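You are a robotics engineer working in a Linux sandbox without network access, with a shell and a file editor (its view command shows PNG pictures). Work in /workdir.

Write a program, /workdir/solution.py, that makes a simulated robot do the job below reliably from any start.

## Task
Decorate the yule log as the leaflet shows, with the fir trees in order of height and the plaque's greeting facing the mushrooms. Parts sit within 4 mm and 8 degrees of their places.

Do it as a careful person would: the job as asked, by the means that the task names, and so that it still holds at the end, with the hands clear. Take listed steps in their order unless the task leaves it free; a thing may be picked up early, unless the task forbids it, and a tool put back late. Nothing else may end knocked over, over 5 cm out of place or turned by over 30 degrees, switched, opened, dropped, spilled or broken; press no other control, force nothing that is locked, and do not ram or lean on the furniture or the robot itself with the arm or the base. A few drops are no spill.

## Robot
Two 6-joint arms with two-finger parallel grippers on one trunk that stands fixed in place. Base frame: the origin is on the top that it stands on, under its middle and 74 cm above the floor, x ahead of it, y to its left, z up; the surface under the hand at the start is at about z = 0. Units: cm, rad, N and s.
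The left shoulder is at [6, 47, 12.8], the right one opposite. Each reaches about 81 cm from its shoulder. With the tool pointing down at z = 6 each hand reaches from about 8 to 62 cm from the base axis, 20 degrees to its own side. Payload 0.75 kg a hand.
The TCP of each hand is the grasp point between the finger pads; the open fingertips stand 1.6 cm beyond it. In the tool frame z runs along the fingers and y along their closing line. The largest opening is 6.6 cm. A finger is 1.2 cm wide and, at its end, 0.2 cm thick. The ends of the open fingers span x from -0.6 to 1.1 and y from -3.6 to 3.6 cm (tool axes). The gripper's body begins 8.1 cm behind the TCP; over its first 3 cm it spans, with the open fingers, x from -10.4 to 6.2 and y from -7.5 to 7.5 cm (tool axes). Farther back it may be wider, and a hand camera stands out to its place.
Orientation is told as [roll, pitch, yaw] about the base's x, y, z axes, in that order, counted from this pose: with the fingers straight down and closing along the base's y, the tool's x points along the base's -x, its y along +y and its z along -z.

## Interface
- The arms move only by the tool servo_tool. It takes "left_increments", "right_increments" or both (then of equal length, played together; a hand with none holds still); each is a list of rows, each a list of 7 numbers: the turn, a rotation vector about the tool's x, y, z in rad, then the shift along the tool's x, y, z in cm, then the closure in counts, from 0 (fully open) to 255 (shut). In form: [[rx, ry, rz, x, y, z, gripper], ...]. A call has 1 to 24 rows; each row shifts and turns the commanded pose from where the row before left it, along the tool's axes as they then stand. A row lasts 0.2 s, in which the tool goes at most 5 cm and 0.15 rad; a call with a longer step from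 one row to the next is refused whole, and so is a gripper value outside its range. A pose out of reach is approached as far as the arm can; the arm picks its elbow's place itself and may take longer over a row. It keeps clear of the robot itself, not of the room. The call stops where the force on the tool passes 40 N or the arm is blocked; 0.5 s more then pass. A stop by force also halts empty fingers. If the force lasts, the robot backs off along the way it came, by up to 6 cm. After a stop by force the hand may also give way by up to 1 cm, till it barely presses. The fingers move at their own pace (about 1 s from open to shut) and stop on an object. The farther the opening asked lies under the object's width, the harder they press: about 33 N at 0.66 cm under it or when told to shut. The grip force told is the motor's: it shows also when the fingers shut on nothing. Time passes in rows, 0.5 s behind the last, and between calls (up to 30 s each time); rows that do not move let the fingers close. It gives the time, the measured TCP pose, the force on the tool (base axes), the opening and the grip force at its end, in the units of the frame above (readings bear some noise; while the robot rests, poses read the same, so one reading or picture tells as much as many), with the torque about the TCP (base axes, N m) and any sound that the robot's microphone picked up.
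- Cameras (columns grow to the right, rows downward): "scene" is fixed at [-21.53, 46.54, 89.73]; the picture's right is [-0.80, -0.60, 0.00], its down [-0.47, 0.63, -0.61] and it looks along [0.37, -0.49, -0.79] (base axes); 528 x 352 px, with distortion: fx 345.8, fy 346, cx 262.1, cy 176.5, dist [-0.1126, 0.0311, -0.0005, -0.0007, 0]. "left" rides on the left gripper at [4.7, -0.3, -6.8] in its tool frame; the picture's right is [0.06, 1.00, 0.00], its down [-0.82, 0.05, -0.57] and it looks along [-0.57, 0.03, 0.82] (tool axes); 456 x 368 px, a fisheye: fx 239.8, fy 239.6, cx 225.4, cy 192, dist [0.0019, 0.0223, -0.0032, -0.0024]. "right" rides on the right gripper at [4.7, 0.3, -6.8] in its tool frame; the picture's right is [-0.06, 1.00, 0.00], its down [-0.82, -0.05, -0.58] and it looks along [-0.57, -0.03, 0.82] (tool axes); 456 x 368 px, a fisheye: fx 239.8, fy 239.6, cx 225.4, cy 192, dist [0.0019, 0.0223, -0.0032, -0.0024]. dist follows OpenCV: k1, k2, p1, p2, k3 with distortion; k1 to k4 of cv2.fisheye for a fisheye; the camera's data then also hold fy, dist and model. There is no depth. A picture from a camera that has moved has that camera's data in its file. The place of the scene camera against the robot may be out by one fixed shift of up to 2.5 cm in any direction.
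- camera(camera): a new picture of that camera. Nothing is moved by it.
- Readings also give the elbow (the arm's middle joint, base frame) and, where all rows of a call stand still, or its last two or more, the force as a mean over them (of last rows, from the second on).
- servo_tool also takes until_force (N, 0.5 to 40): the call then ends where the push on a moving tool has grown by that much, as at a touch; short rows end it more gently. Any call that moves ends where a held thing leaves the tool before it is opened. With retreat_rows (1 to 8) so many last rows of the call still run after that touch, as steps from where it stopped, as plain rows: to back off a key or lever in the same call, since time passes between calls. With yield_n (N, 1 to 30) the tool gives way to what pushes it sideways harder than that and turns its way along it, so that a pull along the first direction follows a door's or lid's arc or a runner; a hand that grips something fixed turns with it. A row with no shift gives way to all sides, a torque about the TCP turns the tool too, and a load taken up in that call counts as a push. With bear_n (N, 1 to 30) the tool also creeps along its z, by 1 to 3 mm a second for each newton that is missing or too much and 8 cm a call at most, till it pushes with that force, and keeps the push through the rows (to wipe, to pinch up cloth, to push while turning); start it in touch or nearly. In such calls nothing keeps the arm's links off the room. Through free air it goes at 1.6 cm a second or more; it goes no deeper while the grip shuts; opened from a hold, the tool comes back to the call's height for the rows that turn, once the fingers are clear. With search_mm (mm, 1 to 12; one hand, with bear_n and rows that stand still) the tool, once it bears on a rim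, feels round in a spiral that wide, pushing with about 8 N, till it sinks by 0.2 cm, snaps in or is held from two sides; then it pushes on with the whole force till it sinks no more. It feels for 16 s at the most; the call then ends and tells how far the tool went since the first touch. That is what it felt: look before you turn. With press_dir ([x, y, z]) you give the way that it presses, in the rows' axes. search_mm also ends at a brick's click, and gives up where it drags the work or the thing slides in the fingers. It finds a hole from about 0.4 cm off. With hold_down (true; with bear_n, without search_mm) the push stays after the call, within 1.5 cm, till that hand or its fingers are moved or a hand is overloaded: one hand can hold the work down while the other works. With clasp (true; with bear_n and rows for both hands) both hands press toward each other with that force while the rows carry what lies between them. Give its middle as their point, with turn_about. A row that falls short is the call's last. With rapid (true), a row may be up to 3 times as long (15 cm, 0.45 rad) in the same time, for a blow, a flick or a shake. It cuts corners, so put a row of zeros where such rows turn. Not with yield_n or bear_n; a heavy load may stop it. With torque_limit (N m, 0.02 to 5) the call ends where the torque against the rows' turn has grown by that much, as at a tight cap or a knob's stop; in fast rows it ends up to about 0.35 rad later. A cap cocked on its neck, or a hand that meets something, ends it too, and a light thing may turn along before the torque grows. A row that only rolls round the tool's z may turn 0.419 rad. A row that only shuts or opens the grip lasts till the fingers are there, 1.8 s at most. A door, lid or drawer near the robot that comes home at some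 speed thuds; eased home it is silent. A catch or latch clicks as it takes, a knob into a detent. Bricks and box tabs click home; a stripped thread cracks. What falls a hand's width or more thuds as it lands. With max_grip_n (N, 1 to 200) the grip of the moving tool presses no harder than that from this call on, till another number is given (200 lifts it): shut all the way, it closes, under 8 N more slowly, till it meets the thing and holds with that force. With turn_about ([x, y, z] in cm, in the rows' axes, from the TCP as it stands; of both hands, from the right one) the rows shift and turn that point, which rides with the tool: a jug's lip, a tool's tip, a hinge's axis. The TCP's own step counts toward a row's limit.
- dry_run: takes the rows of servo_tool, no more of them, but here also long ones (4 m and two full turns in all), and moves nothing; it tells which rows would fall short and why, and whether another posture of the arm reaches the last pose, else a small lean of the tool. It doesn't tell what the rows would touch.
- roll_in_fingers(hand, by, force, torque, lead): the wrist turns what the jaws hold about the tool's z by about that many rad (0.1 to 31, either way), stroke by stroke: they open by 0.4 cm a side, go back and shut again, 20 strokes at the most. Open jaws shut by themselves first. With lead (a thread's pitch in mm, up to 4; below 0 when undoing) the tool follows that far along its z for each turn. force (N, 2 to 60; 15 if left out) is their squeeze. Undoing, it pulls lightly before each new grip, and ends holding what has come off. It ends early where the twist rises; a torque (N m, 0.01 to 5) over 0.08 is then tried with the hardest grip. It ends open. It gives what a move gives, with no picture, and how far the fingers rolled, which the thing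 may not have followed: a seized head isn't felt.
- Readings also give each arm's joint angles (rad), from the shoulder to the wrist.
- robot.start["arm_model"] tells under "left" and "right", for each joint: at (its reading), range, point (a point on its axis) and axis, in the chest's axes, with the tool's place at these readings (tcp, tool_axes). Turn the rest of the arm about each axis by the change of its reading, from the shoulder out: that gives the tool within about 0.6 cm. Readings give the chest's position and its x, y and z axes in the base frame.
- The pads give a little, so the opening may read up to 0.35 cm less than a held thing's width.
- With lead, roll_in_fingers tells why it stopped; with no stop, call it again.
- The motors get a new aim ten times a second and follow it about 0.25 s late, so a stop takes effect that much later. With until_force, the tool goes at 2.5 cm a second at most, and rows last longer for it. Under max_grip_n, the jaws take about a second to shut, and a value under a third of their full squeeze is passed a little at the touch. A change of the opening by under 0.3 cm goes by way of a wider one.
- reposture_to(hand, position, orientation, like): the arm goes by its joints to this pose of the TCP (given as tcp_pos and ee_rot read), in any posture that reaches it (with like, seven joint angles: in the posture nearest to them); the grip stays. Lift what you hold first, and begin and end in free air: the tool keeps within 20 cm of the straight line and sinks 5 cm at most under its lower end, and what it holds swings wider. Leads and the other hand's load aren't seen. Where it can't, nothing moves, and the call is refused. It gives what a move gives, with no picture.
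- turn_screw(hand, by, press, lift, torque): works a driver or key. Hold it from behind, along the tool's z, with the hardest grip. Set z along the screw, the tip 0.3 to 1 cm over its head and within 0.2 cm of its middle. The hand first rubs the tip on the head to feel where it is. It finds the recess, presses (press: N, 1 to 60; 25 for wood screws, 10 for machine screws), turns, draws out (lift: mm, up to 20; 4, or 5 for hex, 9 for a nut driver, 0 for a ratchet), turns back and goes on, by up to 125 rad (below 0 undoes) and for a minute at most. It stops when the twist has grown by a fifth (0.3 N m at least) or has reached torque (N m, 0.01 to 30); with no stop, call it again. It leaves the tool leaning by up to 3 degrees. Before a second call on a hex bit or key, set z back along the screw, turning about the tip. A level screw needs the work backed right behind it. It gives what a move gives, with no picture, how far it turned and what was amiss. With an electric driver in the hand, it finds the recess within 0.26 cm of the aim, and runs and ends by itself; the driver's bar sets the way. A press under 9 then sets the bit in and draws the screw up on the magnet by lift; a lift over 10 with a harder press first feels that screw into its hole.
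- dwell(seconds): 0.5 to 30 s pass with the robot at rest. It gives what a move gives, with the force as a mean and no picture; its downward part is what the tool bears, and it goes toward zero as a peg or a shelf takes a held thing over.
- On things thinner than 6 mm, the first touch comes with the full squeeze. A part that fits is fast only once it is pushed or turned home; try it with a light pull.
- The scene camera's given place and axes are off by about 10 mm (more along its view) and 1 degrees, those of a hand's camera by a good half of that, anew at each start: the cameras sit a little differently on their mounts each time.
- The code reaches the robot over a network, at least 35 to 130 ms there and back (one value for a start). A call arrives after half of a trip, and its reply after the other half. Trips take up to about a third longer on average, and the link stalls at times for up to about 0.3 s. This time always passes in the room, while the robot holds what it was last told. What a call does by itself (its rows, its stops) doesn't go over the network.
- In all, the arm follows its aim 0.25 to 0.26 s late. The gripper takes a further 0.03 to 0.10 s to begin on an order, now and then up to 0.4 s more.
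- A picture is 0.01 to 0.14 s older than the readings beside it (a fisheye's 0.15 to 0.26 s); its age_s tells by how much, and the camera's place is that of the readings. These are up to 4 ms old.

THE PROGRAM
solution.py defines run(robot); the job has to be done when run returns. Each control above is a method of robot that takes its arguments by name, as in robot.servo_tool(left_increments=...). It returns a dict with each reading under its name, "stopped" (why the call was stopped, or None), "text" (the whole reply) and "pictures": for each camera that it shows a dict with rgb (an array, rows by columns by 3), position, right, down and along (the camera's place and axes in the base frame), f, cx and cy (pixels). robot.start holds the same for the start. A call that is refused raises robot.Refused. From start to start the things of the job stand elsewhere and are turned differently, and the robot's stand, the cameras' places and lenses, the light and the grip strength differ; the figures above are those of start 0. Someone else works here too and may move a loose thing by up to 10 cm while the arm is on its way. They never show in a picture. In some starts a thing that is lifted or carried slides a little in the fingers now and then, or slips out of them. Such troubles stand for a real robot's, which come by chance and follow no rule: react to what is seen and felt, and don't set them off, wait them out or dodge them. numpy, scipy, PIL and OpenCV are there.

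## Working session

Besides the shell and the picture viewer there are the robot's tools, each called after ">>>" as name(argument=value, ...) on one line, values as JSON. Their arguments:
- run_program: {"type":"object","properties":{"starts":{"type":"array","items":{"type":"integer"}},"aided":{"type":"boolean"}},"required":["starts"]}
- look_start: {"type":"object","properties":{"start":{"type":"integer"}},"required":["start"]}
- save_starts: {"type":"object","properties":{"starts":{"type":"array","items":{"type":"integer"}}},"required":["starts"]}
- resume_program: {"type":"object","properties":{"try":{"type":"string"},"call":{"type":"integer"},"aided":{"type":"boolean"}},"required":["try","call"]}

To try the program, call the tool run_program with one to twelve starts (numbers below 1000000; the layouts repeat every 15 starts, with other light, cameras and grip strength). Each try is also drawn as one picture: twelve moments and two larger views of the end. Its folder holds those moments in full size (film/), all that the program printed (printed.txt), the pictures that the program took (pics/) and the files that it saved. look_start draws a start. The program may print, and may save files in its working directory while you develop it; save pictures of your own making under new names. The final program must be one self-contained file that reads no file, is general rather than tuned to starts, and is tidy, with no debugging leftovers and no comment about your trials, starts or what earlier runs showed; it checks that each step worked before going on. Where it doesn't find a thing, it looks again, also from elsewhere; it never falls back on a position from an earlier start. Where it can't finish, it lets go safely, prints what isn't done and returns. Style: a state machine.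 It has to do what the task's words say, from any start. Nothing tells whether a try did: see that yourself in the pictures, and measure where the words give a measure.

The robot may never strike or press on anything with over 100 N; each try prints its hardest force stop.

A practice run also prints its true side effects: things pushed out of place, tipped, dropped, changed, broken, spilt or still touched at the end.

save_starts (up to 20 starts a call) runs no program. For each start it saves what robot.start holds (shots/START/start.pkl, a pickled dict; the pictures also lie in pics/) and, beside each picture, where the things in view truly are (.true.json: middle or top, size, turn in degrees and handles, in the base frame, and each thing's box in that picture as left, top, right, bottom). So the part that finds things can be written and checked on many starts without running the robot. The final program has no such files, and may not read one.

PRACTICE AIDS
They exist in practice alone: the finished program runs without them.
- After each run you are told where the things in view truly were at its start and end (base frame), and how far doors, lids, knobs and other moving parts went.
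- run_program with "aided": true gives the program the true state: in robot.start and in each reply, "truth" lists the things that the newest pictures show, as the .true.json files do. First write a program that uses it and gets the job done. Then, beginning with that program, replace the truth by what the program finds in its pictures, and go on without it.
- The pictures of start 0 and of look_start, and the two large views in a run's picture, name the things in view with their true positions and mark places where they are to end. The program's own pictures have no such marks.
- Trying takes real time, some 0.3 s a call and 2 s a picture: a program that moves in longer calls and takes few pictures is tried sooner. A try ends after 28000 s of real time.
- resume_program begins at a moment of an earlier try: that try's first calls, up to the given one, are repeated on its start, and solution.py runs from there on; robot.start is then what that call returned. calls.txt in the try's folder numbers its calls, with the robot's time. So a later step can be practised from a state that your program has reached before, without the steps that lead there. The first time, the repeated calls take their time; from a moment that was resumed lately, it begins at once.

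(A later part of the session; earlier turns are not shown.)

```bash
cd /workdir && cat src/30_vision.py src/35_finding.py
```

```text
# ---------------------------------------------------------------- seeing

class Picture:
    """A picture of a hand's camera, with the colours balanced so that the table is grey."""

    def __init__(self, data, eye, q, gap):
        self.eye, self.q, self.gap = eye, q, gap
        self.raw = data["rgb"].astype(np.float32)
        self.focal, self.centre = np.array([data["f"], data["fy"]]), np.array([data["cx"], data["cy"]])
        self.bend = np.r_[1.0, data["dist"]]
        self.size = np.array(self.raw.shape[1::-1])
        self.refresh()

    def refresh(self):
        """Takes up the camera's present calibration."""
        self.tool = self.eye.chain.true_pose(self.q)
        self.pose = self.tool @ self.eye.mount
        self.fingers = fingers_of(self.tool, self.gap)
        self.rgb = cv2.GaussianBlur(self.raw * self.eye.gain.astype(np.float32), (0, 0), 0.7)
        self.layers = {}

    def layer(self, colour):
        if colour not in self.layers:
            self.layers[colour] = colour_layer(self.rgb, colour).astype(np.float32)
        return self.layers[colour]

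    def project(self, points):
        local = apply(inverse(self.pose), points)
        off = np.hypot(local[..., 0], local[..., 1]) + 1e-9
        angle = np.minimum(np.arctan2(off, local[..., 2]), 1.5)
        scale = angle * np.polyval(self.bend[::-1], angle ** 2) / off
        return self.centre + self.focal * local[..., :2] * scale[..., None]

    def rays(self, pixels):
        flat = (np.asarray(pixels, float) - self.centre) / self.focal
        off = np.linalg.norm(flat, axis=-1, keepdims=True) + 1e-9
        angle = off
        for _ in range(6):
            angle = off / np.polyval(self.bend[::-1], angle ** 2)
        return np.concatenate([flat / off * np.sin(angle), np.cos(angle)], axis=-1) @ self.pose[:3, :3].T

    def on_level(self, pixels, height):
        rays = self.rays(pixels)
        return self.pose[:3, 3] + rays * ((height - self.pose[2, 3]) / np.minimum(rays[..., 2:], -1e-3))

    def shows(self, pixels, margin=4):
        inside = np.all((pixels > margin) & (pixels < self.size - 1 - margin), axis=-1)
        return inside & (np.linalg.norm(pixels - self.centre, axis=-1) < 250 - margin)

    def first_met(self, pixels, things):
        """The distance, the thing's number and the colour of what each pixel's ray meets first."""
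        rays = self.rays(pixels)
        depth, owner = np.full(len(rays), np.inf), np.full(len(rays), -1)
        colour = np.full(len(rays), None)
        for number, thing in enumerate(things):
            eye, local = apply(inverse(thing.pose), self.pose[:3, 3]), rays @ thing.pose[:3, :3]
            for solid in thing.shape.solids:
                met = solid.depth(eye, local)
                nearer = met < depth
                depth[nearer], owner[nearer], colour[nearer] = met[nearer], number, solid.colour
        return depth, owner, colour

    def sees(self, points, things=()):
        """Which points lie in the picture with nothing in front of them."""
        pixels = self.project(points)
        depth = self.first_met(pixels, [*self.fingers, *things])[0]
        return self.shows(pixels) & (depth > np.linalg.norm(points - self.pose[:3, 3], axis=1) - 0.2)


def sample(image, pixels):
    flat = pixels.reshape(-1, pixels.shape[-2], 2).astype(np.float32)
    values = cv2.remap(image, flat[..., 0], flat[..., 1], cv2.INTER_CUBIC, borderMode=cv2.BORDER_REPLICATE)
    return values.reshape(pixels.shape[:-1] + image.shape[2:])


class Edges:
    """The points on a thing's outline and marks that a picture should show, in the thing's frame."""

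    def __init__(self, picture, thing, others=(), spacing=4.0, hidden=True):
        self.picture = picture
        eye = apply(inverse(thing.pose), picture.pose[:3, 3])
        parts = [(*solid.outline(eye, spacing / picture.focal[0]), solid.colour)
                 for solid in thing.shape.solids if solid.colour]
        parts = [(*part[:3], np.full(len(part[0]), part[3], object), np.ones(len(part[0]), bool)) for part in parts]
        if thing.shape.marks:
            parts.append((*thing.shape.marks, np.zeros(len(thing.shape.marks[0]), bool)))
        points, tangents, outward, colours, outline = (np.concatenate(column) for column in zip(*parts))
        pixels = picture.project(apply(thing.pose, points))
        along = picture.project(apply(thing.pose, points + 0.01 * tangents)) - pixels
        normals = unit(along[:, ::-1] * (1, -1))
        away = picture.project(apply(thing.pose, points + 0.01 * unit(outward))) - pixels
        normals *= np.sign((normals * away).sum(axis=1, keepdims=True))
        keep = picture.shows(pixels)
        if hidden and keep.any():
            k = np.flatnonzero(keep)
            things = [thing, *picture.fingers, *others]
            probes = np.concatenate([pixels[k] + by * normals[k] for by in (-1.5, 0.5, 3.0)])
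            depth, owner, colour = (v.reshape(3, -1) for v in picture.first_met(probes, things))
            distance = np.linalg.norm(points[k] - eye, axis=1)
            inside = (owner[0] == 0) & (colour[0] == colours[k])
            clear = np.all((depth[1:] > distance - np.where(owner[1:] == 0, 0.9, 0.1)) & (colour[1:] != colours[k]), axis=0)
            clear &= (colours[k] != "not gold") | (colour[2] == "gold")
            open_mark = np.all((depth > distance - 1.2) & ((owner == 0) | (depth > distance)), axis=0)
            keep[k] = np.where(outline[k], inside & clear, open_mark)
        self.points, self.colours = points[keep], colours[keep]
        self.pixels, self.normals = pixels[keep], normals[keep]
        self.distances = np.linalg.norm(self.points - eye, axis=1)

    def across(self, pixels):
        """Each point's own layer at the given pixels (points along the last axis but one)."""
        values = np.zeros(pixels.shape[:-1])
        for colour in set(self.colours):
            k = self.colours == colour
            values[..., k] = sample(self.picture.layer(colour), pixels[..., k, :])
        return values

    def measure(self, reach):
        """How many pixels outward, up to reach, each edge truly lies, and whether it was found."""
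        if not len(self.points):
            return np.zeros(0), np.zeros(0, bool)
        steps = np.arange(-reach - 3, reach + 3.01, 0.5)
        pixels = self.pixels + steps[:, None, None] * self.normals
        rgb, share = sample(self.picture.rgb, pixels), self.across(pixels)
        slope = np.linalg.norm(rgb[2:] - rgb[:-2], axis=-1)[3:-3]
        fall = np.maximum(share[:-8] - share[8:], share[2:-6] - share[6:-2])
        steps = steps[4:-4]
        before, here, after = slope[:-2], slope[1:-1], slope[2:]
        good = (here >= before) & (here >= after) & (here > 2.5) & (fall[1:-1] > 0.25)
        score = good * fall[1:-1] * np.sqrt(here) * np.exp(-0.5 * (steps[1:-1, None] / reach) ** 2)
        best = score.argmax(axis=0), np.arange(len(self.points))
        bend = np.minimum(before[best] - 2 * here[best] + after[best], -1e-6)
        return steps[1:-1][best[0]] + 0.25 * (before[best] - after[best]) / bend, score[best] > 0

    def agreement(self, poses, slack):
        """For each pose of the thing, from -1 to 1, how well the colours change within slack of its edges."""
        if len(self.points) < 5:
            return np.zeros(len(poses))
        scores, by = [], np.maximum(2.0, 0.8 * slack * self.picture.focal[0] / self.distances)[:, None]
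        for chunk in np.array_split(poses, 1 + len(poses) // 2000):
            pixels = self.picture.project(np.einsum("kij,nj->kni", chunk[:, :3, :3], self.points) + chunk[:, None, :3, 3])
            fall = self.across(pixels - by * self.normals) - self.across(pixels + by * self.normals)
            scores.append((fall * self.picture.shows(pixels)).mean(axis=1))
        return np.concatenate(scores)


class Fit:
    """A thing's pose drawn onto its edges in a picture.

    spread says how far the pose may be from the given one: shifts and turns along the axes of the
    pivot, a pose that is the thing's own if none is given.
    """

    def __init__(self, picture, thing, spread, reaches=(8, 5, 3, 2), others=(), pivot=None, hidden=True, begin=None):
        self.pivot = thing.pose if pivot is None else pivot
        self.local = inverse(self.pivot) @ thing.pose
        stiffness = 1 / np.square(spread)
        self.twist = np.zeros(6) if begin is None else to_twist(inverse(self.pivot) @ begin @ inverse(self.local))
        for reach in reaches:
            edges = Edges(picture, Thing(thing.shape, self.moved(self.twist)), others, hidden=hidden)
            offsets, found = edges.measure(reach)
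            points, normals = edges.points[found], edges.normals[found]
            seen = edges.pixels[found] + offsets[found, None] * normals

            def misses(twist):
                return ((picture.project(apply(self.moved(twist), points)) - seen) * normals).sum(axis=1)

            miss = misses(self.twist)
            J = np.array([(misses(self.twist + 1e-5 * axis) - miss) / 1e-5 for axis in np.eye(6)]).T
            step = np.zeros(6)
            for scale in np.maximum(reach / np.array([1.0, 2.0, 3.0, 4.0]), 0.5):
                weight = 1 / (1 + ((miss + J @ step) / scale) ** 2) / (2 * scale) ** 2
                self.information = J.T @ (J * weight[:, None])
                step = np.linalg.solve(self.information + np.diag(stiffness), -J.T @ (weight * miss) - stiffness * self.twist)
            self.twist = self.twist + step
        self.pose = self.moved(self.twist)
        self.expected = len(edges.points)
        self.matched = int((np.abs(miss + J @ step) < 1.3).sum())
        self.share = self.matched / max(self.expected, 1)
        self.doubt = np.sqrt(np.diag(np.linalg.inv(self.information + np.diag(stiffness))))

    def moved(self, twist):
        return self.pivot @ from_twist(twist) @ self.local

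    def holds(self, count=12, share=0.55):
        return self.matched >= count and self.share >= share


def slid(pictures, thing, reach, step, turns=(0.0,), others=()):
    """The pose, of those slid and turned on the table around the thing's, that suits the pictures best."""
    slides = np.arange(-reach, reach + 1e-6, step)
    best, best_pose = -1.0, thing.pose
    for turn in turns:
        turned = Thing(thing.shape, pose(thing.pose[:3, 3], (0, 0, turn)) @ shifted(thing.pose, -thing.pose[:3, 3]))
        poses = np.array([shifted(turned.pose, (x, y, 0)) for x in slides for y in slides])
        scores = sum(Edges(picture, turned, others, spacing=6.0).agreement(poses, step) for picture in pictures)
        if scores.max() > best:
            best, best_pose = scores.max(), poses[scores.argmax()]
    return best_pose, best / len(pictures)


def blobs(picture, colour, height, level=0.5):
    """The patches of a colour, largest first, each as its points on the level of that height."""
    mask = cv2.morphologyEx((picture.layer(colour) > level).astype(np.uint8), cv2.MORPH_OPEN, np.ones((3, 3)))
    count, labels, stats, _ = cv2.connectedComponentsWithStats(mask)
    out = []
    for label in 1 + np.argsort(-stats[1:, cv2.CC_STAT_AREA]):
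        if stats[label, cv2.CC_STAT_AREA] >= 20:
            out.append(picture.on_level(np.argwhere(labels == label)[:, ::-1], height))
    return out


class Eye:
    """A hand's camera: its place on the hand and its colour balance."""

    MOUNTS = {"left": [4.522, -0.289, -6.846, -0.4932, -0.4657, 1.4595],
              "right": [4.532, 0.29, -6.85, -0.4741, -0.503, 1.574]}

    def __init__(self, name, chain):
        self.name, self.chain = name, chain
        self.mount = from_twist(self.MOUNTS[name])
        self.gain = np.ones(3)

    def balance(self, pictures):
        """Takes the table, the commonest thing around the robot's foot, for grey."""
        floor = np.array([(x, y, 0) for x in range(0, 24) for y in range(-36, 37)], float)
        colours = np.vstack([sample(p.raw, p.project(floor[p.sees(floor)])[None])[0] for p in pictures
                             if p.sees(floor).any()])
        plain = colours[(np.ptp(colours, axis=1) < 0.25 * colours.max(axis=1)) & (colours.min(axis=1) > 45)]
        self.gain = TABLE_GREY / np.median(plain, axis=0)

    def find_mount(self, pictures):
        """Finds the camera's place on the hand from the open fingers' edges."""
        nominal = from_twist(self.MOUNTS[self.name])
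        spread = np.array([0.4, 0.4, 0.5, 0.008, 0.008, 0.008])
        information, pull = np.diag(1 / spread ** 2), np.zeros(6)
        fits = []
        for picture in pictures:
            self.mount = nominal
            picture.refresh()
            fingers = Thing(finger_edges(FULL_GAP), picture.tool)
            fits.append(Fit(picture, fingers, spread, (40, 30, 20, 12, 8, 5, 3, 2, 2), pivot=picture.pose, hidden=False))
        for fit in fits:
            if fit.matched > 0.8 * max(other.matched for other in fits):
                information += fit.information
                pull += (fit.information + np.diag(1 / spread ** 2)) @ fit.twist
        self.mount = nominal @ inverse(from_twist(np.linalg.solve(information, pull)))
        return max(fit.share for fit in fits)


# ---------------------------------------------------------------- finding things

TABLE_AREA = np.array([[-7.0, -56.0], [44.0, 56.0]])


def on_table(points):
    return np.all((points[..., :2] > TABLE_AREA[0]) & (points[..., :2] < TABLE_AREA[1]), axis=-1)


def upright(T, height=0.0):
    return flat_pose(T[0, 3], T[1, 3], yaw_of(T), height)


def search_log(picture, others=()):
    """The log's pose from one picture, with nothing known of its place."""
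    gold = [points for points in blobs(picture, "gold", BOARD_TOP) if len(points) > 250 and on_table(points).all()]
    if not gold:
        return None
    guess = Thing(LOG, flat_pose(*np.median(np.vstack(gold[:2]), axis=0)[:2] + (3, 0)))
    guess.pose, _ = slid([picture], guess, 12, 0.8, np.radians(np.arange(-24, 25, 4)), others)
    return refit_log(picture, guess.pose, 1.5, others)


def refit_log(picture, near, reach, others=()):
    """The log's fit with all six freedoms, as seen by a camera that may be some degrees out."""
    guess = Thing(LOG, near)
    guess.pose, _ = slid([picture], guess, reach, 0.3, np.radians(np.arange(-8, 9, 2)), others)
    fit = Fit(picture, guess, (2, 2, 1.5, 0.06, 0.06, 0.06), (10, 8, 6, 4, 3, 2, 2), others)
    return fit if fit.holds(80, 0.6) else None


def calibrate(sightings):
    """Finds the arms' joint offsets and sags, and the log's pose, from (picture, fit) pairs of the log."""
    chains = list({picture.eye.name: picture.eye.chain for picture, _ in sightings}.values())
    unexplained = np.diag(np.square([0.07, 0.07, 0.07, 0.003, 0.003, 0.003]))
    views = []
    for picture, fit in sightings:
        doubt = np.linalg.inv(fit.information + np.eye(6)) + unexplained
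        views.append((picture, inverse(picture.pose) @ fit.pose, np.linalg.cholesky(np.linalg.inv(doubt)).T))
    spread = np.tile([0.035] * 6 + [0.015] * 3, len(chains))

    def misses(v):
        out = [v[3:] / spread]
        for picture, seen, weight in views:
            k = 3 + 9 * chains.index(picture.eye.chain)
            tool = picture.eye.chain.true_pose(picture.q, v[k:k + 9])
            out.append(weight @ to_twist(inverse(tool @ picture.eye.mount @ seen) @ flat_pose(*v[:3])))
        return np.concatenate(out)

    first = sightings[0][1].pose
    best = least_squares(misses, np.r_[first[0, 3], first[1, 3], yaw_of(first), 0 * spread], loss="soft_l1", f_scale=2.0)
    for k, chain in enumerate(chains):
        chain.calibration = best.x[3 + 9 * k:12 + 9 * k]
    return flat_pose(*best.x[:3]), np.sqrt((best.fun[len(spread):].reshape(-1, 6) ** 2).mean(axis=1))


ON_TABLE = (0.6, 0.6, 0.12, 0.004, 0.004, 0.05)


def refit(picture, thing, others, reach=0.0, spread=ON_TABLE, turns=(0.0,)):
    """The fit of a thing that rests about where it is thought to be."""
    near = slid([picture], thing, reach, 0.25, turns, others)[0] if reach else thing.pose
    return Fit(picture, Thing(thing.shape, near), spread, (6, 4, 3, 2), others)


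def find_leaflet(pictures, log):
    """The leaflet stands behind the log; its foot and sides are searched for there."""
    guess = Thing(LEAFLET, log.pose @ pose((14, 0, 0)))
    for reach, step, turns in ((14, 1.0, np.arange(-12, 13, 3)), (4, 0.5, (-2, 0, 2)), (0.8, 0.2, (-1, 0, 1))):
        guess.pose, score = slid(pictures, guess, reach, step, np.radians(turns), [log])
    return guess if score > 0.12 else None


def free_of(point, things, margin=0.0):
    return bool(on_table(point)) and all(thing.distance(point) > margin for thing in things)


def find_holder(pictures, shape, others):
    """The rack or the block, by its colour and outline; it may be turned end for end."""
    best = None
    for picture in pictures:
        for points in blobs(picture, shape.colour, shape.height)[:6]:
            points = points[on_table(points)][::3]
            for other in others:
                points = points[other.distance(points) > 0.5]
            if len(points) < 150:
                continue
            centre, sides, angle = cv2.minAreaRect(points[:, :2].astype(np.float32))
            if not (12 < max(sides) < 25 and 4.5 < min(sides) < 14):
                continue
            guess = Thing(shape, flat_pose(*centre, np.radians(angle + 90 * (sides[0] > sides[1]))))
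            guess.pose, _ = slid([picture], guess, 2.4, 0.4, np.radians([-8, -4, 0, 4, 8]), others)
            fit = refit(picture, guess, others)
            if fit.holds(40, 0.45) and (best is None or fit.matched * fit.share > best.matched * best.share):
                best = fit
    return None if best is None else Thing(shape, upright(best.pose))


def find_in_holder(pictures, holder, shapes, pitch, floor, others):
    """Which of the shapes stands in which of a holder's three places, and just where."""
    places = [holder.pose @ pose((0, k * pitch, floor)) for k in (-1, 0, 1)]
    near = sorted(pictures, key=lambda p: -p.sees(np.array([T[:3, 3] for T in places]), others).sum()
                  + np.linalg.norm(p.pose[:3, 3] - holder.middle) / 100)[:3]

    def suits(order):
        things = [Thing(shape, T) for shape, T in zip(order, places)]
        return sum(slid([p], thing, 0.4, 0.2, others=[holder, *others, *(t for t in things if t is not thing)])[1]
                   for thing in things for p in near)

    things = [Thing(shape, T) for shape, T in zip(max(set(itertools.permutations(shapes)), key=suits), places)]
    found = []
    for thing in things:
        rest = [holder, *others, *(t for t in things if t is not thing)]
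        fit = max((refit(p, thing, rest, spread=(0.4, 0.25, 0.1, 0.004, 0.004, 0.02)) for p in near),
                  key=lambda f: f.matched * f.share)
        if fit.holds(10, 0.5):
            found.append(Thing(thing.shape, upright(fit.pose, floor)))
    return found


def find_standing(pictures, shape, others):
    """All things of a round shape that stand on the table."""
    fits = []
    for picture in pictures:
        for points in blobs(picture, shape.colour, shape.height / 2):
            middle = np.median(points, axis=0)
            size = np.percentile(np.linalg.norm(points - middle, axis=1), 90)
            if not (0.5 * shape.radius < size < 2.2 * shape.radius and free_of(middle, others, 0.5)
                    and np.linalg.norm(middle - picture.pose[:3, 3]) < 50 and picture.sees(middle[None], others)[0]):
                continue
            fit = refit(picture, Thing(shape, flat_pose(*middle[:2])), others, reach=0.75)
            if fit.holds(10, 0.7):
                fits.append(fit)
    found = []
    for fit in sorted(fits, key=lambda f: -f.matched * f.share):
        if all(np.linalg.norm(fit.pose[:2, 3] - thing.pose[:2, 3]) > 1.8 * shape.radius for thing in found):
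            found.append(Thing(shape, upright(fit.pose)))
    return found


def lettering(pictures, plaque, side, others):
    """How much dark writing shows on one face of the plaque, or None if no picture shows that face."""
    face = apply(plaque.pose, [(x, side * 0.26, z) for x in np.linspace(-2.2, 2.2, 40) for z in np.linspace(1.7, 3.5, 16)])
    best, most = None, 250
    for picture in pictures:
        if picture.sees(face[::13], [plaque, *others]).all() and side * apply(inverse(plaque.pose), picture.pose[:3, 3])[1] > 1:
            pixels = picture.project(face)
            area = cv2.contourArea(cv2.convexHull(pixels.astype(np.float32)))
            if area > most / 2:
                light = sample(picture.rgb[..., 1], pixels[None])[0].reshape(40, 16)
                best, most = float(np.std(light / np.median(light, axis=0))), 2 * area
    return best
```

```bash
cd /workdir && cat src/40_planning.py
```

```text
# ---------------------------------------------------------------- keeping clear

MAST = Shape("mast", [lathe([(r, 0), (r, top)], sides=12) for r, top in ((5.0, 4.5), (3.7, 13), (2.1, 70))])
ARM_BASE = Shape("arm base", [lathe([(r, 0), (r, top)], sides=16) for r, top in ((11.0, 2), (7.0, 17))])
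WALL = Shape("wall", [box((43.8, 50), 70, (0, 70))])
LINK = Shape("link", [lathe([(3.2, -2), (3.2, 32)], sides=8)])
PALM_SKIN, LINK_SKIN = PALM.skin(1.4), LINK.skin(3.0)
FINGER_SKIN = FINGERS[1].skin(0.8)
# The robot refuses to bring these points of a hand nearer than the last number to the axis of its own base.
GUARDED = np.array([(x, y, z, 11.3) for x in (-2.2, 2.2) for y in np.linspace(-7.6, 7.6, 7) for z in (-9.5, -7)]
                   + [(x, y, z, 11.3) for x in (-3, 0, 3) for y in (-3, 0, 3) for z in (-20, -16, -12, -9)]
                   + [(x, side * (FULL_GAP / 2 + y), z, 10.3) for piece in FINGER_PIECES for x, y, z in piece
                      for side in (-1, 1)])
TRAVEL_ROOM, LEAST_ROOM, AMPLE_ROOM = 1.8, 0.3, 1.4


def link_pose(a, b):
    axis = np.cross(UP, b - a)
    return pose(a, unit(axis) * np.arctan2(np.linalg.norm(axis), (b - a)[2]))


def body_of(chain, q, gap):
    """An arm as things that the other arm keeps clear of."""
    tool, _, joints = chain.frames(q + chain.errors(q))
    return [*fingers_of(tool, gap), Thing(PALM, tool), Thing(LINK, link_pose(joints[2], joints[4]))]


class Planner:
    """Postures and routes for one arm, with a given opening and load, among obstacles."""

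    def __init__(self, chain, obstacles, gap, load=None):
        self.chain, self.obstacles = chain, obstacles
        fingers = FINGER_SKIN + (0, gap / 2, 0)
        cargo = np.zeros((0, 3)) if load is None else apply(load.pose, load.shape.skin(0.8))
        self.points = np.vstack([cargo, fingers, fingers * (1, -1, 1), PALM_SKIN])
        self.allowance = np.r_[np.interp(self.points[:, 2], (-16, -7, 0, 1.6), (2.0, 1.3, 0.45, 0.25)),
                               np.full(len(LINK_SKIN), 2.5)]

    def room(self, q, allowance):
        """For the robot's own rule, the table and each obstacle: its distance from the arm, in allowances."""
        tool, _, joints = self.chain.frames(q + self.chain.errors(q))
        points = np.vstack([apply(tool, self.points), apply(link_pose(joints[2], joints[4]), LINK_SKIN)])
        allowance = np.broadcast_to(allowance, len(points))
        guarded = apply(self.chain.read_pose(q), GUARDED[:, :3]) - self.chain.points[1]
        guarded[:, 2] = np.maximum(guarded[:, 2], 0)
        out = [LEAST_ROOM + (np.linalg.norm(guarded, axis=1) - GUARDED[:, 3]).min(), (points[:, 2] / allowance).min()]
        for thing in self.obstacles:
            away = points - apply(thing.pose, thing.shape.centre)
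            near = np.einsum("ij,ij->i", away, away) < (thing.shape.extent + 3.5) ** 2
            out.append((thing.distance(points[near]) / allowance[near]).min() if near.any() else AMPLE_ROOM)
        return np.minimum(out, AMPLE_ROOM)

    def stance(self, tool, moves=()):
        """What it costs to work at a pose and shift from there by each of the moves; infinite if it can't be done."""
        q = self.chain.posture(tool)
        if q is None:
            return np.inf
        rooms, strain = [], 0.0
        for move in ((0, 0, 0), *moves):
            q = self.chain.solve_true(shifted(tool, move), q)
            if q is None or not self.chain.allows(q, 0.12) or q[2] < 0.45:
                return np.inf
            rooms.append(self.room(q, self.allowance))
            if rooms[-1].min() < LEAST_ROOM:
                return np.inf
            strain = max(strain, 2 * max(0.9 - q[2], 0) ** 2 + max(0.7 - q[4], 0) + 0.02 * q[5] ** 2 + 0.1 * q[3] ** 2)
        return strain + np.square(AMPLE_ROOM - np.min(rooms, axis=0)).sum()

    def waypoints(self, start, end):
        ends = [self.chain.true_pose(q) for q in (start, end)]
        shifts = [rise * UP for rise in (2.5, 5, 8, 12, 17)] + [(x, y, 2.5) for x, y in ((-5, 0), (-3, 5), (-3, -5), (4, 0))]
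        found = [self.chain.solve_true(shifted(T, shift), q) for T, q in zip(ends, (start, end)) for shift in shifts]
        side = np.sign(self.chain.points[0, 1])
        for T in (*ends, self.chain.true_pose((start + end) / 2)):
            for place in itertools.product((13, 19), (6 * side, 16 * side, 26 * side), (17, 24)):
                found.append(self.chain.posture(shifted(T, place - T[:3, 3])))
        return [q for q in found if q is not None and self.chain.allows(q)]

    def route(self, start, end, step):
        """Joint readings, about step apart at the hand, of a short way that keeps clear; None if there is none."""
        nodes = np.array([start, end, *self.waypoints(start, end)])
        places = np.array([self.chain.true_pose(q)[:3, 3] for q in nodes])
        lengths = np.maximum(np.linalg.norm(places[:, None] - places, axis=2), 14 * np.abs(nodes[:, None] - nodes).max(axis=2))
        costs = lengths + 4 + 0.1 * (places[:, 2:] + places[:, 2])
        tight = np.array([self.room(q, TRAVEL_ROOM) for q in (start, end)])

        def between(a, b, spacing):
            return np.linspace(nodes[a], nodes[b], int(lengths[a, b] / spacing) + 2)[1:]

        def is_clear(q):
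            off = np.linalg.norm(places[:2] - self.chain.true_pose(q)[:3, 3], axis=1, keepdims=True)
            return np.all(self.room(q, TRAVEL_ROOM) >= np.minimum((tight - 0.15 + 0.06 * off).min(axis=0), 1.0))

        checked = set()
        while True:
            total, before = dijkstra(costs, indices=0, return_predecessors=True)
            if np.isinf(total[1]):
                return None
            legs, node = [], 1
            while node:
                legs.insert(0, (before[node], node))
                node = before[node]
            for a, b in legs:
                if (a, b) not in checked and not all(is_clear(q) for q in between(a, b, 1.5)):
                    costs[a, b] = costs[b, a] = np.inf
                    break
                checked.add((a, b))
            else:
                return [q for a, b in legs for q in (*between(a, b, step), nodes[b])]


# ---------------------------------------------------------------- grips and seats

CONTACT = np.array([0.32, 0.0, 1.15])
ROUND, TWO_WAYS, ONE_WAY = np.radians(np.arange(0, 360, 15)), (0.0, np.pi), (0.0,)
SLOT_DEPTH, SOCKET_DEPTH = 1.5, 0.8


def grip(point, tilt, heading=0):
    """The tool's pose in a part's frame, with the pads closing on that point."""
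    return tool_pose(point, heading, tilt) @ pose(-CONTACT)


def grips(point, tilts, heading=0, cost=0.0, best=25):
    """Grips with their costs; best is the tilt at which the camera has the best view of the held part."""
    return [(cost + ((tilt - best) / 35) ** 2, grip(point, tilt, heading)) for tilt in tilts]


class Kind:
    """How a shape is handled: its grips, the turns that change nothing, its width between the pads,
    and how deep it goes into its seat."""

    def __init__(self, grips, turns, width, depth):
        self.grips, self.width, self.depth = grips, width, depth
        self.turns = [flat_pose(0, 0, turn) for turn in turns]
        self.open_gap, self.loose_gap = min(width + 2.2, FULL_GAP), width + 1.0


TILTS = (-15, -5, 5, 15, 25, 35)
KINDS = {PLATE: Kind(grips((-2.9, 0, 7.15), range(5, 56, 10)) + grips((2.9, 0, 7.15), (-25, -15), cost=1.0),
                     TWO_WAYS, 0.6, 1.4),
         PLAQUE: Kind(grips((-1.0, 0, 3.2), TILTS) + grips((1.0, 0, 3.2), TILTS, 180), ONE_WAY, 0.5, SLOT_DEPTH),
         STEM: Kind(grips((0, 0, 1.45), TILTS), ROUND, 2.08, RING_TOP - BOARD_TOP),
         CAP: Kind(grips((0, 0, 0.8), TILTS), ROUND, 3.4, SOCKET_DEPTH),
         **{tree: Kind(grips((0, 0, 3.4), (5, 15, 25, 33, 40), best=45), ROUND, 2 * tree.radius, PEG) for tree in TREES}}


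class Seat:
    """The place of one part, in the log's frame, and the side from which the part comes down to it."""

    def __init__(self, name, shape, local, aside=(0, 0, 0)):
        self.name, self.shape, self.local, self.aside = name, shape, local, np.array(aside, float)
        self.part = None
        self.tries = 0


def leaflet_steps():
    """The seats, grouped by the leaflet's steps and in their order."""
    sides = ("left", "middle", "right")
    return [[Seat(f"{name} end plate", PLATE, flat_pose(LOG_X, side * GROOVE_Y, 0, BOARD_TOP), (0, 0.9 * side, 0))
             for name, side in (("left", 1), ("right", -1))],
            *([Seat(f"{name} fir tree", tree, flat_pose(LOG_X, y, 0, LOG_TOP - PEG))]
              for name, tree, y in zip(("tall", "medium", "small"), TREES, HOLES_Y)),
            [Seat("plaque", PLAQUE, flat_pose(LOG_X, SLOT_Y, -np.pi / 2, LOG_TOP - SLOT_DEPTH))],
            [Seat(f"{name} stem", STEM, flat_pose(RINGS_X, y, 0, BOARD_TOP)) for name, y in zip(sides, RINGS_Y)],
            [Seat(f"{name} cap", CAP, flat_pose(RINGS_X, y, 0, BOARD_TOP + STEM.height - SOCKET_DEPTH))
             for name, y in zip(sides, RINGS_Y)]]
```

```bash
cd /workdir && cat src/50_job.py dev/trace.py dev/views.py dev/show.py
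```

```text
# ---------------------------------------------------------------- hands

def camera_pose(data):
    axes = np.transpose([data["right"], data["down"], data["along"]])
    return pose(data["position"], Rotation.from_matrix(axes).as_rotvec())


class Hand(Arm):
    """An arm with its camera and the part that it holds."""

    def __init__(self, robot, name):
        super().__init__(robot, name)
        self.eye = Eye(name, self.chain)
        self.side = np.sign(self.chain.points[0, 1])
        self.load = None
        self.tool_from_camera = inverse(camera_pose(robot.start["pictures"][name])) @ self.chain.read_pose(self.q)

    def look(self):
        data = self.robot.camera(camera=self.name)["pictures"][self.name]
        q = self.chain.solve(camera_pose(data) @ self.tool_from_camera, self.q)
        self.q = self.q if q is None else q
        return Picture(data, self.eye, self.q, self.gap)

    def viewpoint(self, x, y, z, heading, tilt):
        """A pose given for the left hand, mirrored for the right one."""
        return tool_pose((x, y * self.side, z), heading * self.side, tilt)

    def carried(self):
        return Thing(self.load.shape, self.pose @ self.load.pose)

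    def putting(self, target, height):
        """The tool's pose that has the held part that high over the target."""
        return shifted(target, height * UP) @ inverse(self.load.pose)

    def lower(self, target, start):
        """Lowers the held part in small steps until it is home or held up, and tells how high it then is."""
        for height in np.r_[start - 0.15, np.arange(start - 0.4, -0.3, -0.3)]:
            self.go(self.putting(target, height), step=0.3, free=False)
            reached = self.carried().pose[2, 3] - target[2, 3]
            if reached > height + 0.38 or reached < 0.05:
                break
        return reached

    def see_load(self, picture, others, spread):
        """Finds anew where the held part lies between the fingers."""
        fit = Fit(picture, self.carried(), spread, (10, 6, 4, 3, 2), others, pivot=picture.tool @ pose(CONTACT))
        if fit.holds(10, 0.5):
            self.load.pose = inverse(picture.tool) @ fit.pose
        return fit


class Move:
    """One grip on a part: the hand, the grip in the part's frame, and the part's poses before and after."""

    def __init__(self, cost, hand, grip, source, target):
        self.cost, self.hand, self.grip, self.source, self.target = cost, hand, grip, source, target


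# ---------------------------------------------------------------- the job

FIRST_VIEWS = [(18, 36, 28, -70, -10), (14, 22, 28, -90, -10)]
LOG_VIEWS = [(18, 8, 24, -90, -5), (19, -2, 24, -170, -5), (15, 4, 22, -10, 0), (18, 4, 19, -70, 22)]
LAST_VIEWS = [(17, 14, 25, 0, 5), (12, 28, 24, 0, -5)]
REST = (18, 34, 26, -60, -5)
HOLDERS = {RACK: ([PLATE, PLATE, PLAQUE], RACK_PITCH, RACK_FLOOR), BLOCK: (TREES, BLOCK_PITCH, 0.6)}
NUDGES = [(0, 0, 0), (0, 0, 0), (0.1, 0, 0), (-0.1, 0, 0), (0, 0.08, 0), (0, -0.08, 0), (0.2, 0, 0), (-0.2, 0, 0)]
HOVER, LOOK_HEIGHT = 1.6, 4.5
JUST_GRIPPED, MAY_HAVE_SLID = (0.15, 0.06, 0.15, 0.01, 0.015, 0.01), (0.02, 0.03, 0.02, 0.005, 0.001, 0.005)


class Job:
    def __init__(self, robot):
        self.robot = robot
        self.hands = [Hand(robot, "left"), Hand(robot, "right")]
        self.fixtures = [Thing(MAST), Thing(WALL),
                         *(Thing(ARM_BASE, flat_pose(*hand.chain.points[0, :2])) for hand in self.hands)]
        self.steps = leaflet_steps()
        self.seats = [seat for step in self.steps for seat in step]
        self.log, self.leaflet = None, None
        self.holders, self.loose = [], []
        self.seat, self.part, self.moves = None, None, []

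    # ------------------------------------------------------------ what stands where

    def things(self, *without):
        placed = [seat.part for seat in self.seats if seat.part]
        return [thing for thing in (*self.fixtures, self.log, self.leaflet, *self.holders, *self.loose, *placed)
                if thing is not None and thing not in without]

    def other(self, hand):
        return self.hands[hand is self.hands[0]]

    def shift_log(self, to):
        change = to @ inverse(self.log.pose)
        for thing in (self.log, *(seat.part for seat in self.seats if seat.part)):
            thing.pose = change @ thing.pose

    def see_log(self, picture, seat, others):
        """The log as this picture shows it, which is what counts for the hand that took it."""
        fit = Fit(picture, self.log, (0.4, 0.4, 0.25, 0.006, 0.006, 0.015), (10, 6, 4, 3, 2, 2),
                  self.things(self.log) + others, pivot=self.log.pose @ pose(seat.local[:3, 3]))
        if not fit.holds(30, 0.5):
            raise Trouble("the log is not where it was")
        self.shift_log(upright(fit.pose))
        return fit.pose

    # ------------------------------------------------------------ moving about

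    def travel(self, hand, goal):
        other = self.other(hand)
        obstacles = self.things() + body_of(other.chain, other.q, other.gap) + ([other.carried()] if other.load else [])
        end = hand.chain.posture(goal)
        path = None if end is None else Planner(hand.chain, obstacles, hand.gap, hand.load).route(
            hand.q, end, 2.5 if hand.load else 3.5)
        if path is None:
            raise Trouble(f"the {hand.name} arm finds no clear way")
        hand.follow(path)

    def rest(self, hand):
        if np.linalg.norm(hand.pose[:3, 3] - hand.viewpoint(*REST)[:3, 3]) > 3:
            self.travel(hand, hand.viewpoint(*REST))

    # ------------------------------------------------------------ planning

    def stances(self, hand, shape, at, gap, moves, obstacles):
        """For each grip: the least cost of working with it on a part at that pose, and the turned pose that gives it."""
        planner, kind = Planner(hand.chain, obstacles, gap), KINDS[shape]
        return [min(((planner.stance(at @ turn @ grip, moves), at @ turn) for turn in kind.turns),
                    key=lambda pair: pair[0]) for _, grip in kind.grips]

    def meeting(self, shape, giver, taker, given, taken, obstacles):
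        """The cheapest pose in the air at which one hand can take the part from the other."""
        gap, best = KINDS[shape].open_gap, (np.inf, None)
        giving = Planner(giver.chain, obstacles, gap)
        for x, y, yaw in itertools.product((15, 19), (-5, 5), np.radians(np.arange(0, 360, 30))):
            at = flat_pose(x, y, yaw, 11.0)
            cost = giving.stance(at @ given, [-LOOK_HEIGHT * (at @ given)[:3, 2]])
            if cost < best[0]:
                body = body_of(giver.chain, giver.chain.posture(at @ given), gap)
                cost += Planner(taker.chain, obstacles + body, gap).stance(at @ taken, [-LOOK_HEIGHT * (at @ taken)[:3, 2]])
                best = min(best, (cost, at), key=lambda pair: pair[0])
        return best

    def handover(self, shape, picks, places, obstacles):
        kind, options = KINDS[shape], []
        skin = np.vstack([PALM_SKIN, *(apply(finger.pose, finger.shape.skin(0.8)) for finger in fingers_of(np.eye(4), 1.5))])
        for giver in self.hands:
            taker = self.other(giver)
            for (i, (_, given)), (j, (cost, taken)), turn in itertools.product(enumerate(kind.grips), enumerate(kind.grips), kind.turns):
                cost += picks[giver][i][0] + places[taker][j][0] + 0.2 * kind.grips[i][0]
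                if cost < np.inf:
                    points = apply(turn @ taken, skin)
                    apart = min(thing.distance(points).min() for thing in (Thing(PALM, given), *fingers_of(given, 1.5)))
                    if apart > 1.0:
                        options.append((cost + max(2.5 - apart, 0), giver, taker, i, j, turn))
        for cost, giver, taker, i, j, turn in sorted(options, key=lambda option: option[0])[:8]:
            given, taken = kind.grips[i][1], turn @ kind.grips[j][1]
            extra, at = self.meeting(shape, giver, taker, given, taken, obstacles)
            if at is not None:
                return [Move(cost, giver, given, picks[giver][i][1], at),
                        Move(extra + 5, taker, taken, at, places[taker][j][1] @ inverse(turn))]
        return None

    def plan(self, parts, seats):
        """The seat to fill next, the part for it, and the moves that bring it there."""
        shape = seats[0].shape
        kind = KINDS[shape]
        picks = {part: {hand: self.stances(hand, shape, part.pose, kind.open_gap, [LOOK_HEIGHT * UP], self.things(part))
                        for hand in self.hands} for part in parts}
        places = {seat: {hand: self.stances(hand, shape, self.log.pose @ seat.local, kind.loose_gap,
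                                            [seat.aside + LOOK_HEIGHT * UP], self.things(*parts))
                         for hand in self.hands} for seat in seats}
        ways = {}
        for part, seat in itertools.product(parts, seats):
            move = min((Move(cost + pick[0] + place[0], hand, grip, pick[1], place[1]) for hand in self.hands
                        for (cost, grip), pick, place in zip(kind.grips, picks[part][hand], places[seat][hand])),
                       key=lambda move: move.cost)
            ways[part, seat] = [move] if move.cost < np.inf else self.handover(shape, picks[part], places[seat], self.things(part))

        def cost_of(pair):
            return sum(move.cost for move in ways[pair]) if ways[pair] else 100

        count = min(len(parts), len(seats))
        pairs = min((list(zip(some, chosen)) for some in itertools.permutations(parts, count)
                     for chosen in itertools.combinations(seats, count)), key=lambda pairs: sum(map(cost_of, pairs)))
        part, seat = max(pairs, key=lambda pair: cost_of(pair) if ways[pair] else -1)
        return seat, part, ways[part, seat]

    # ------------------------------------------------------------ states

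    def survey(self):
        pictures, sightings = {hand: [] for hand in self.hands}, []
        for hand in self.hands:
            hand.go(shifted(hand.pose, (-7, 0, 4)))
            goal = hand.viewpoint(*FIRST_VIEWS[0])
            hand.follow(hand.line(goal, hand.chain.posture(goal)))
            pictures[hand].append(hand.look())
        for hand in self.hands:
            for view in FIRST_VIEWS[1:] + LOG_VIEWS + LAST_VIEWS:
                goal = hand.viewpoint(*view)
                hand.follow(hand.line(goal, hand.chain.posture(goal)))
                pictures[hand].append(hand.look())
            hand.eye.balance(pictures[hand])
            hand.eye.find_mount(pictures[hand])
            for picture in pictures[hand]:
                picture.refresh()
        for hand in self.hands:
            views = pictures[hand][len(FIRST_VIEWS):-len(LAST_VIEWS)]
            fit = search_log(views[0])
            if fit is None:
                raise Trouble("the log is not in sight")
            mine = [(views[0], fit)]
            for picture in views[1:]:
                near = calibrate(mine)[0]
                poses = [inverse(p.pose) @ f.pose for p, f in mine]
                for p in pictures[hand]:
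                    p.refresh()
                for (p, f), seen in zip(mine, poses):
                    f.pose = p.pose @ seen
                fit = refit_log(picture, near, 3.0)
                if fit:
                    mine.append((picture, fit))
            sightings += mine
        at, residuals = calibrate(sightings)
        self.log = Thing(LOG, at)
        everything = [picture for hand in self.hands for picture in pictures[hand]]
        for picture in everything:
            picture.refresh()
        self.leaflet = find_leaflet(everything, self.log)
        for shape, (shapes, pitch, floor) in HOLDERS.items():
            holder = find_holder(everything, shape, self.things())
            self.loose += find_in_holder(everything, holder, shapes, pitch, floor, self.things())
            self.holders.append(holder)
        for shape in (STEM, CAP):
            self.loose += find_standing(everything, shape, self.things())
        plaque = next(part for part in self.loose if part.shape is PLAQUE)
        front, back = (lettering(everything, plaque, side, self.things(plaque)) for side in (-1, 1))
        if back > front:
            plaque.pose = plaque.pose @ flat_pose(0, 0, np.pi)
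        return self.choose

    def choose(self):
        seats = next((seats for step in self.steps if (seats := [seat for seat in step if not seat.part])), None)
        if seats is None:
            return self.finish
        parts = [part for part in self.loose if part.shape is seats[0].shape]
        self.seat, self.part, self.moves = self.plan(parts, seats)
        return self.fetch

    def fetch(self):
        move, part = self.moves[0], self.part
        hand, kind = move.hand, KINDS[part.shape]
        part.pose = move.source
        self.rest(self.other(hand))
        hand.set_gap(kind.open_gap)
        self.travel(hand, shifted(part.pose @ move.grip, LOOK_HEIGHT * UP))
        for reach, height in ((1.0, 1.5), (0.0, 0.0)):
            fit = refit(hand.look(), part, self.things(part), reach, (0.4, 0.4, 0.2, 0.004, 0.004, 0.02))
            if not fit.holds(10, 0.5):
                raise Trouble(f"the {part.shape.kind} is not where it was")
            part.pose = upright(fit.pose, fit.pose[2, 3])
            hand.settle(shifted(part.pose @ move.grip, height * UP))
        self.take(hand, part.pose)
        self.loose.remove(part)
        hand.go(shifted(hand.pose, (kind.depth + 1.2) * UP), step=0.7)
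        return self.hand_over if len(self.moves) > 1 else self.align

    def take(self, hand, at):
        shape = self.part.shape
        held = inverse(hand.pose) @ at
        hand.set_gap(0)
        if abs(hand.gap - KINDS[shape].width + 0.15) > 0.35:
            raise Trouble(f"the {shape.kind} is not between the fingers")
        held[1, 3] = 0
        hand.load = Thing(shape, held)
        hand.see_load(hand.look(), self.things(self.part), JUST_GRIPPED)

    def hand_over(self):
        giver, taker = (move.hand for move in self.moves)
        kind, taken = KINDS[self.part.shape], self.moves[1].grip
        self.travel(giver, self.moves[0].target @ inverse(giver.load.pose))
        giver.see_load(giver.look(), self.things(), MAY_HAVE_SLID)
        part = giver.carried()
        others = self.things() + body_of(giver.chain, giver.q, giver.gap)
        taker.set_gap(kind.open_gap)
        self.travel(taker, part.pose @ taken @ pose((0, 0, -LOOK_HEIGHT)))
        for back in (1.5, 0.0):
            fit = Fit(taker.look(), part, (0.2, 0.4, 0.2, 0.015, 0.008, 0.015), (10, 6, 4, 3, 2), others)
            if not fit.holds(10, 0.5):
                raise Trouble("the part is not seen in the other hand")
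            taker.settle(fit.pose @ taken @ pose((0, 0, -back)))
        self.take(taker, fit.pose)
        giver.set_gap(kind.open_gap)
        giver.load = None
        giver.go(giver.pose @ pose((0, 0, -LOOK_HEIGHT)), step=1.5)
        self.rest(giver)
        self.moves.pop(0)
        return self.align

    def align(self):
        move, seat = self.moves[0], self.seat
        hand, kind = move.hand, KINDS[seat.shape]
        self.local = seat.local @ flat_pose(0, 0, yaw_of(move.target) - yaw_of(self.log.pose @ seat.local))
        self.travel(hand, self.log.pose @ shifted(self.local, seat.aside + (kind.depth + HOVER) * UP) @ inverse(hand.load.pose))
        self.aim_at_seat(hand)
        hand.go(hand.putting(move.target, kind.depth + 0.9), step=0.6)
        self.nudges = list(NUDGES)
        return self.insert

    def aim_at_seat(self, hand):
        picture = hand.look()
        hand.see_load(picture, self.things(), MAY_HAVE_SLID)
        self.moves[0].target = self.see_log(picture, self.seat, [hand.carried()]) @ self.local

    def insert(self):
        move = self.moves[0]
        hand, kind = move.hand, KINDS[self.seat.shape]
        hand.go(hand.putting(move.target, kind.depth + 0.55), step=0.4)
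        self.aim_at_seat(hand)
        target = shifted(move.target, hand.pose[:3, :3] @ self.nudges.pop(0) * (1, 1, 0))
        for _ in range(6):
            miss = hand.carried().pose[:3, 3] - target[:3, 3]
            if np.hypot(*miss[:2]) < 0.045 and miss[2] < kind.depth + 0.33:
                break
            hand.go(hand.putting(target, kind.depth + max(0.2, miss[2] - kind.depth - 0.2)))
        if hand.lower(target, kind.depth) < 0.3:
            return self.release
        hand.look()
        if not self.nudges:
            raise Trouble("the part does not go in")
        return self.insert

    def release(self):
        move = self.moves[0]
        hand, kind = move.hand, KINDS[self.seat.shape]
        hand.set_gap(kind.loose_gap)
        hand.load = None
        self.part.pose = upright(move.target, self.seat.local[2, 3])
        self.seat.part = self.part
        hand.go(shifted(hand.pose, LOOK_HEIGHT * UP), step=1.0)
        hand.look()
        return self.choose

    def finish(self):
        for hand in self.hands:
            self.rest(hand)
        return None


def run(robot):
    state = Job(robot).survey
    while state:
        state = state()


# ---- dev tracing
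import pickle, traceback
DEV = dict(pics=[], log=[], job=None, moves=[], time=0, state='', truth={})
def _say(*a):
    s = ' '.join(str(x) for x in a); DEV['log'].append(s)
np.set_printoptions(precision=2, suppress=True, linewidth=200)
class _Spy:
    def __init__(self, robot): self.r = robot; self.last = None
    def __getattr__(self, k): return getattr(self.r, k)
    def camera(self, **k): self.last = self.r.camera(**k); return self.last
    def servo_tool(self, **k):
        r = self.r.servo_tool(**k); DEV['time'] = r['time']
        odd = [l for l in r['text'].split('\n') if any(w in l.lower() for w in ('sound', 'heard', 'thud', 'click', 'short', 'left the'))]
        if r['stopped'] or odd: _say('  !!', r['stopped'], odd[:2])
        return r
_look0 = Hand.look
def _look(self):
    p = _look0(self); r = self.robot.last; d = r["pictures"][self.name]; j = DEV['job']
    p.number = len(DEV['pics'])
    DEV['pics'].append(dict(data=d, hand=self.name, q=self.q.copy(), aim=self.aim.copy(), gap=self.gap, truth=r.get('truth'), state=DEV['state'], seat=j.seat.name if j.seat else None,
                            things=[(_shape_name(t.shape), t.pose.copy()) for t in j.things()], load=self.load and (_shape_name(self.load.shape), self.load.pose.copy()),
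                            other=(j.other(self).q.copy(), j.other(self).gap), fits=[]))
    msg = f'  pic {p.number} {self.name} tcp {self.pose[:3,3]} gap {self.gap}'
    if r.get('truth') and j.part is not None:
        c = self.carried().middle if self.load else j.part.middle
        t = min(r['truth'], key=lambda x: np.linalg.norm(np.array(x['centre']) - c))
        msg += f" believed {c} truth {t['name'].split()[-1]} {t['centre']} yaw {t['yaw']} tilt {t['tilt']}"
    if DEV['state'] != 'survey': _say(msg)
    return p
Hand.look = _look
def _shape_name(s):
    for k, v in globals().items():
        if v is s: return k
    return f'TREES[{TREES.index(s)}]'
_fit = Fit.__init__
def _fit2(self, picture, thing, *a, **k):
    _fit(self, picture, thing, *a, **k)
    if hasattr(picture, 'number') and DEV['state'] not in ('survey',) and thing.shape.kind != 'finger edges':
        DEV['pics'][picture.number]['fits'].append((_shape_name(thing.shape), self.pose.copy()))
        _say(f'    fit {thing.shape.kind} {self.matched}/{self.expected} mm {10*self.twist[:3]} deg {np.degrees(self.twist[3:])}')
Fit.__init__ = _fit2
_follow = Arm.follow
def _follow2(self, path, *a, **k):
    before = self.pose; q0 = self.q.copy(); st = self.friction.state.copy()
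    try: _follow(self, path, *a, **k)
    finally:
        g = self.chain.true_pose(path[-1]); n = self.pose
        DEV['moves'].append((self.name, q0, np.array(path), self.q.copy(), st, k.get('free', a[0] if a else True), bool(self.load), DEV['state']))
        if DEV['state'] != 'survey': _say(f'  move {self.name} {len(path)} by {g[:3,3]-before[:3,3]} miss mm {10*(n[:3,3]-g[:3,3])} deg {np.degrees(np.linalg.norm(to_twist(inverse(g)@n)[3:])):.1f}')
Arm.follow = _follow2
def run(robot):
    job = DEV['job'] = Job(_Spy(robot)); state = job.survey; t0 = time.process_time()
    try:
        while state:
            DEV['state'] = state.__name__; _say('==', state.__name__, job.seat.name if job.seat else '', f'cpu {time.process_time()-t0:.0f} t', DEV['time'])
            state = state()
    except Exception:
        _say(traceback.format_exc()); print(traceback.format_exc()[-200:])
    open('trace.txt', 'w').write('\n'.join(DEV['log']) + '\n')
    pickle.dump(dict(start=robot.start, pics=DEV['pics'], moves=DEV['moves'], cal={h.name: (h.eye.mount, h.eye.gain, h.chain.calibration) for h in job.hands}), open('log.pkl', 'wb'))
_fetch = Job.fetch
def fetch(self):
    m, part = self.moves[0], self.part; h = m.hand
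    if part.shape is not PLATE and part.shape not in DEV.setdefault('viewed', []):
        DEV['viewed'].append(part.shape); self.rest(self.other(h)); h.set_gap(6.6); DEV['state'] = 'views'
        for tilt, up in ((-20, 3), (10, 2), (35, 3), (50, 2), (65, 3)):
            P = Planner(h.chain, self.things(), 6.6)
            c, T = min(((P.stance(T), T) for T in (grip(part.pose[:3, 3] + (0, 0, part.shape.height + up), tilt, hd) for hd in range(0, 360, 20))), key=lambda x: x[0])
            if c < 3:
                try: self.travel(h, T); h.look()
                except Trouble: pass
        DEV['state'] = 'fetch'
    return _fetch(self)
Job.fetch = fetch
# show.py run cols scale x0,y0,x1,y1|full  n n n ... (negative n: no overlay)
from lib import *
P=trace(sys.argv[1]);box=None if sys.argv[4]=='full' else tuple(map(int,sys.argv[4].split(',')));s=float(sys.argv[3])
sheet([overlay(P[abs(n)],P[n].fits if n>=0 else [],box,s,text=f"{abs(n)} {P[abs(n)].d['state']}") for n in map(int,sys.argv[5:])],int(sys.argv[2]))
```

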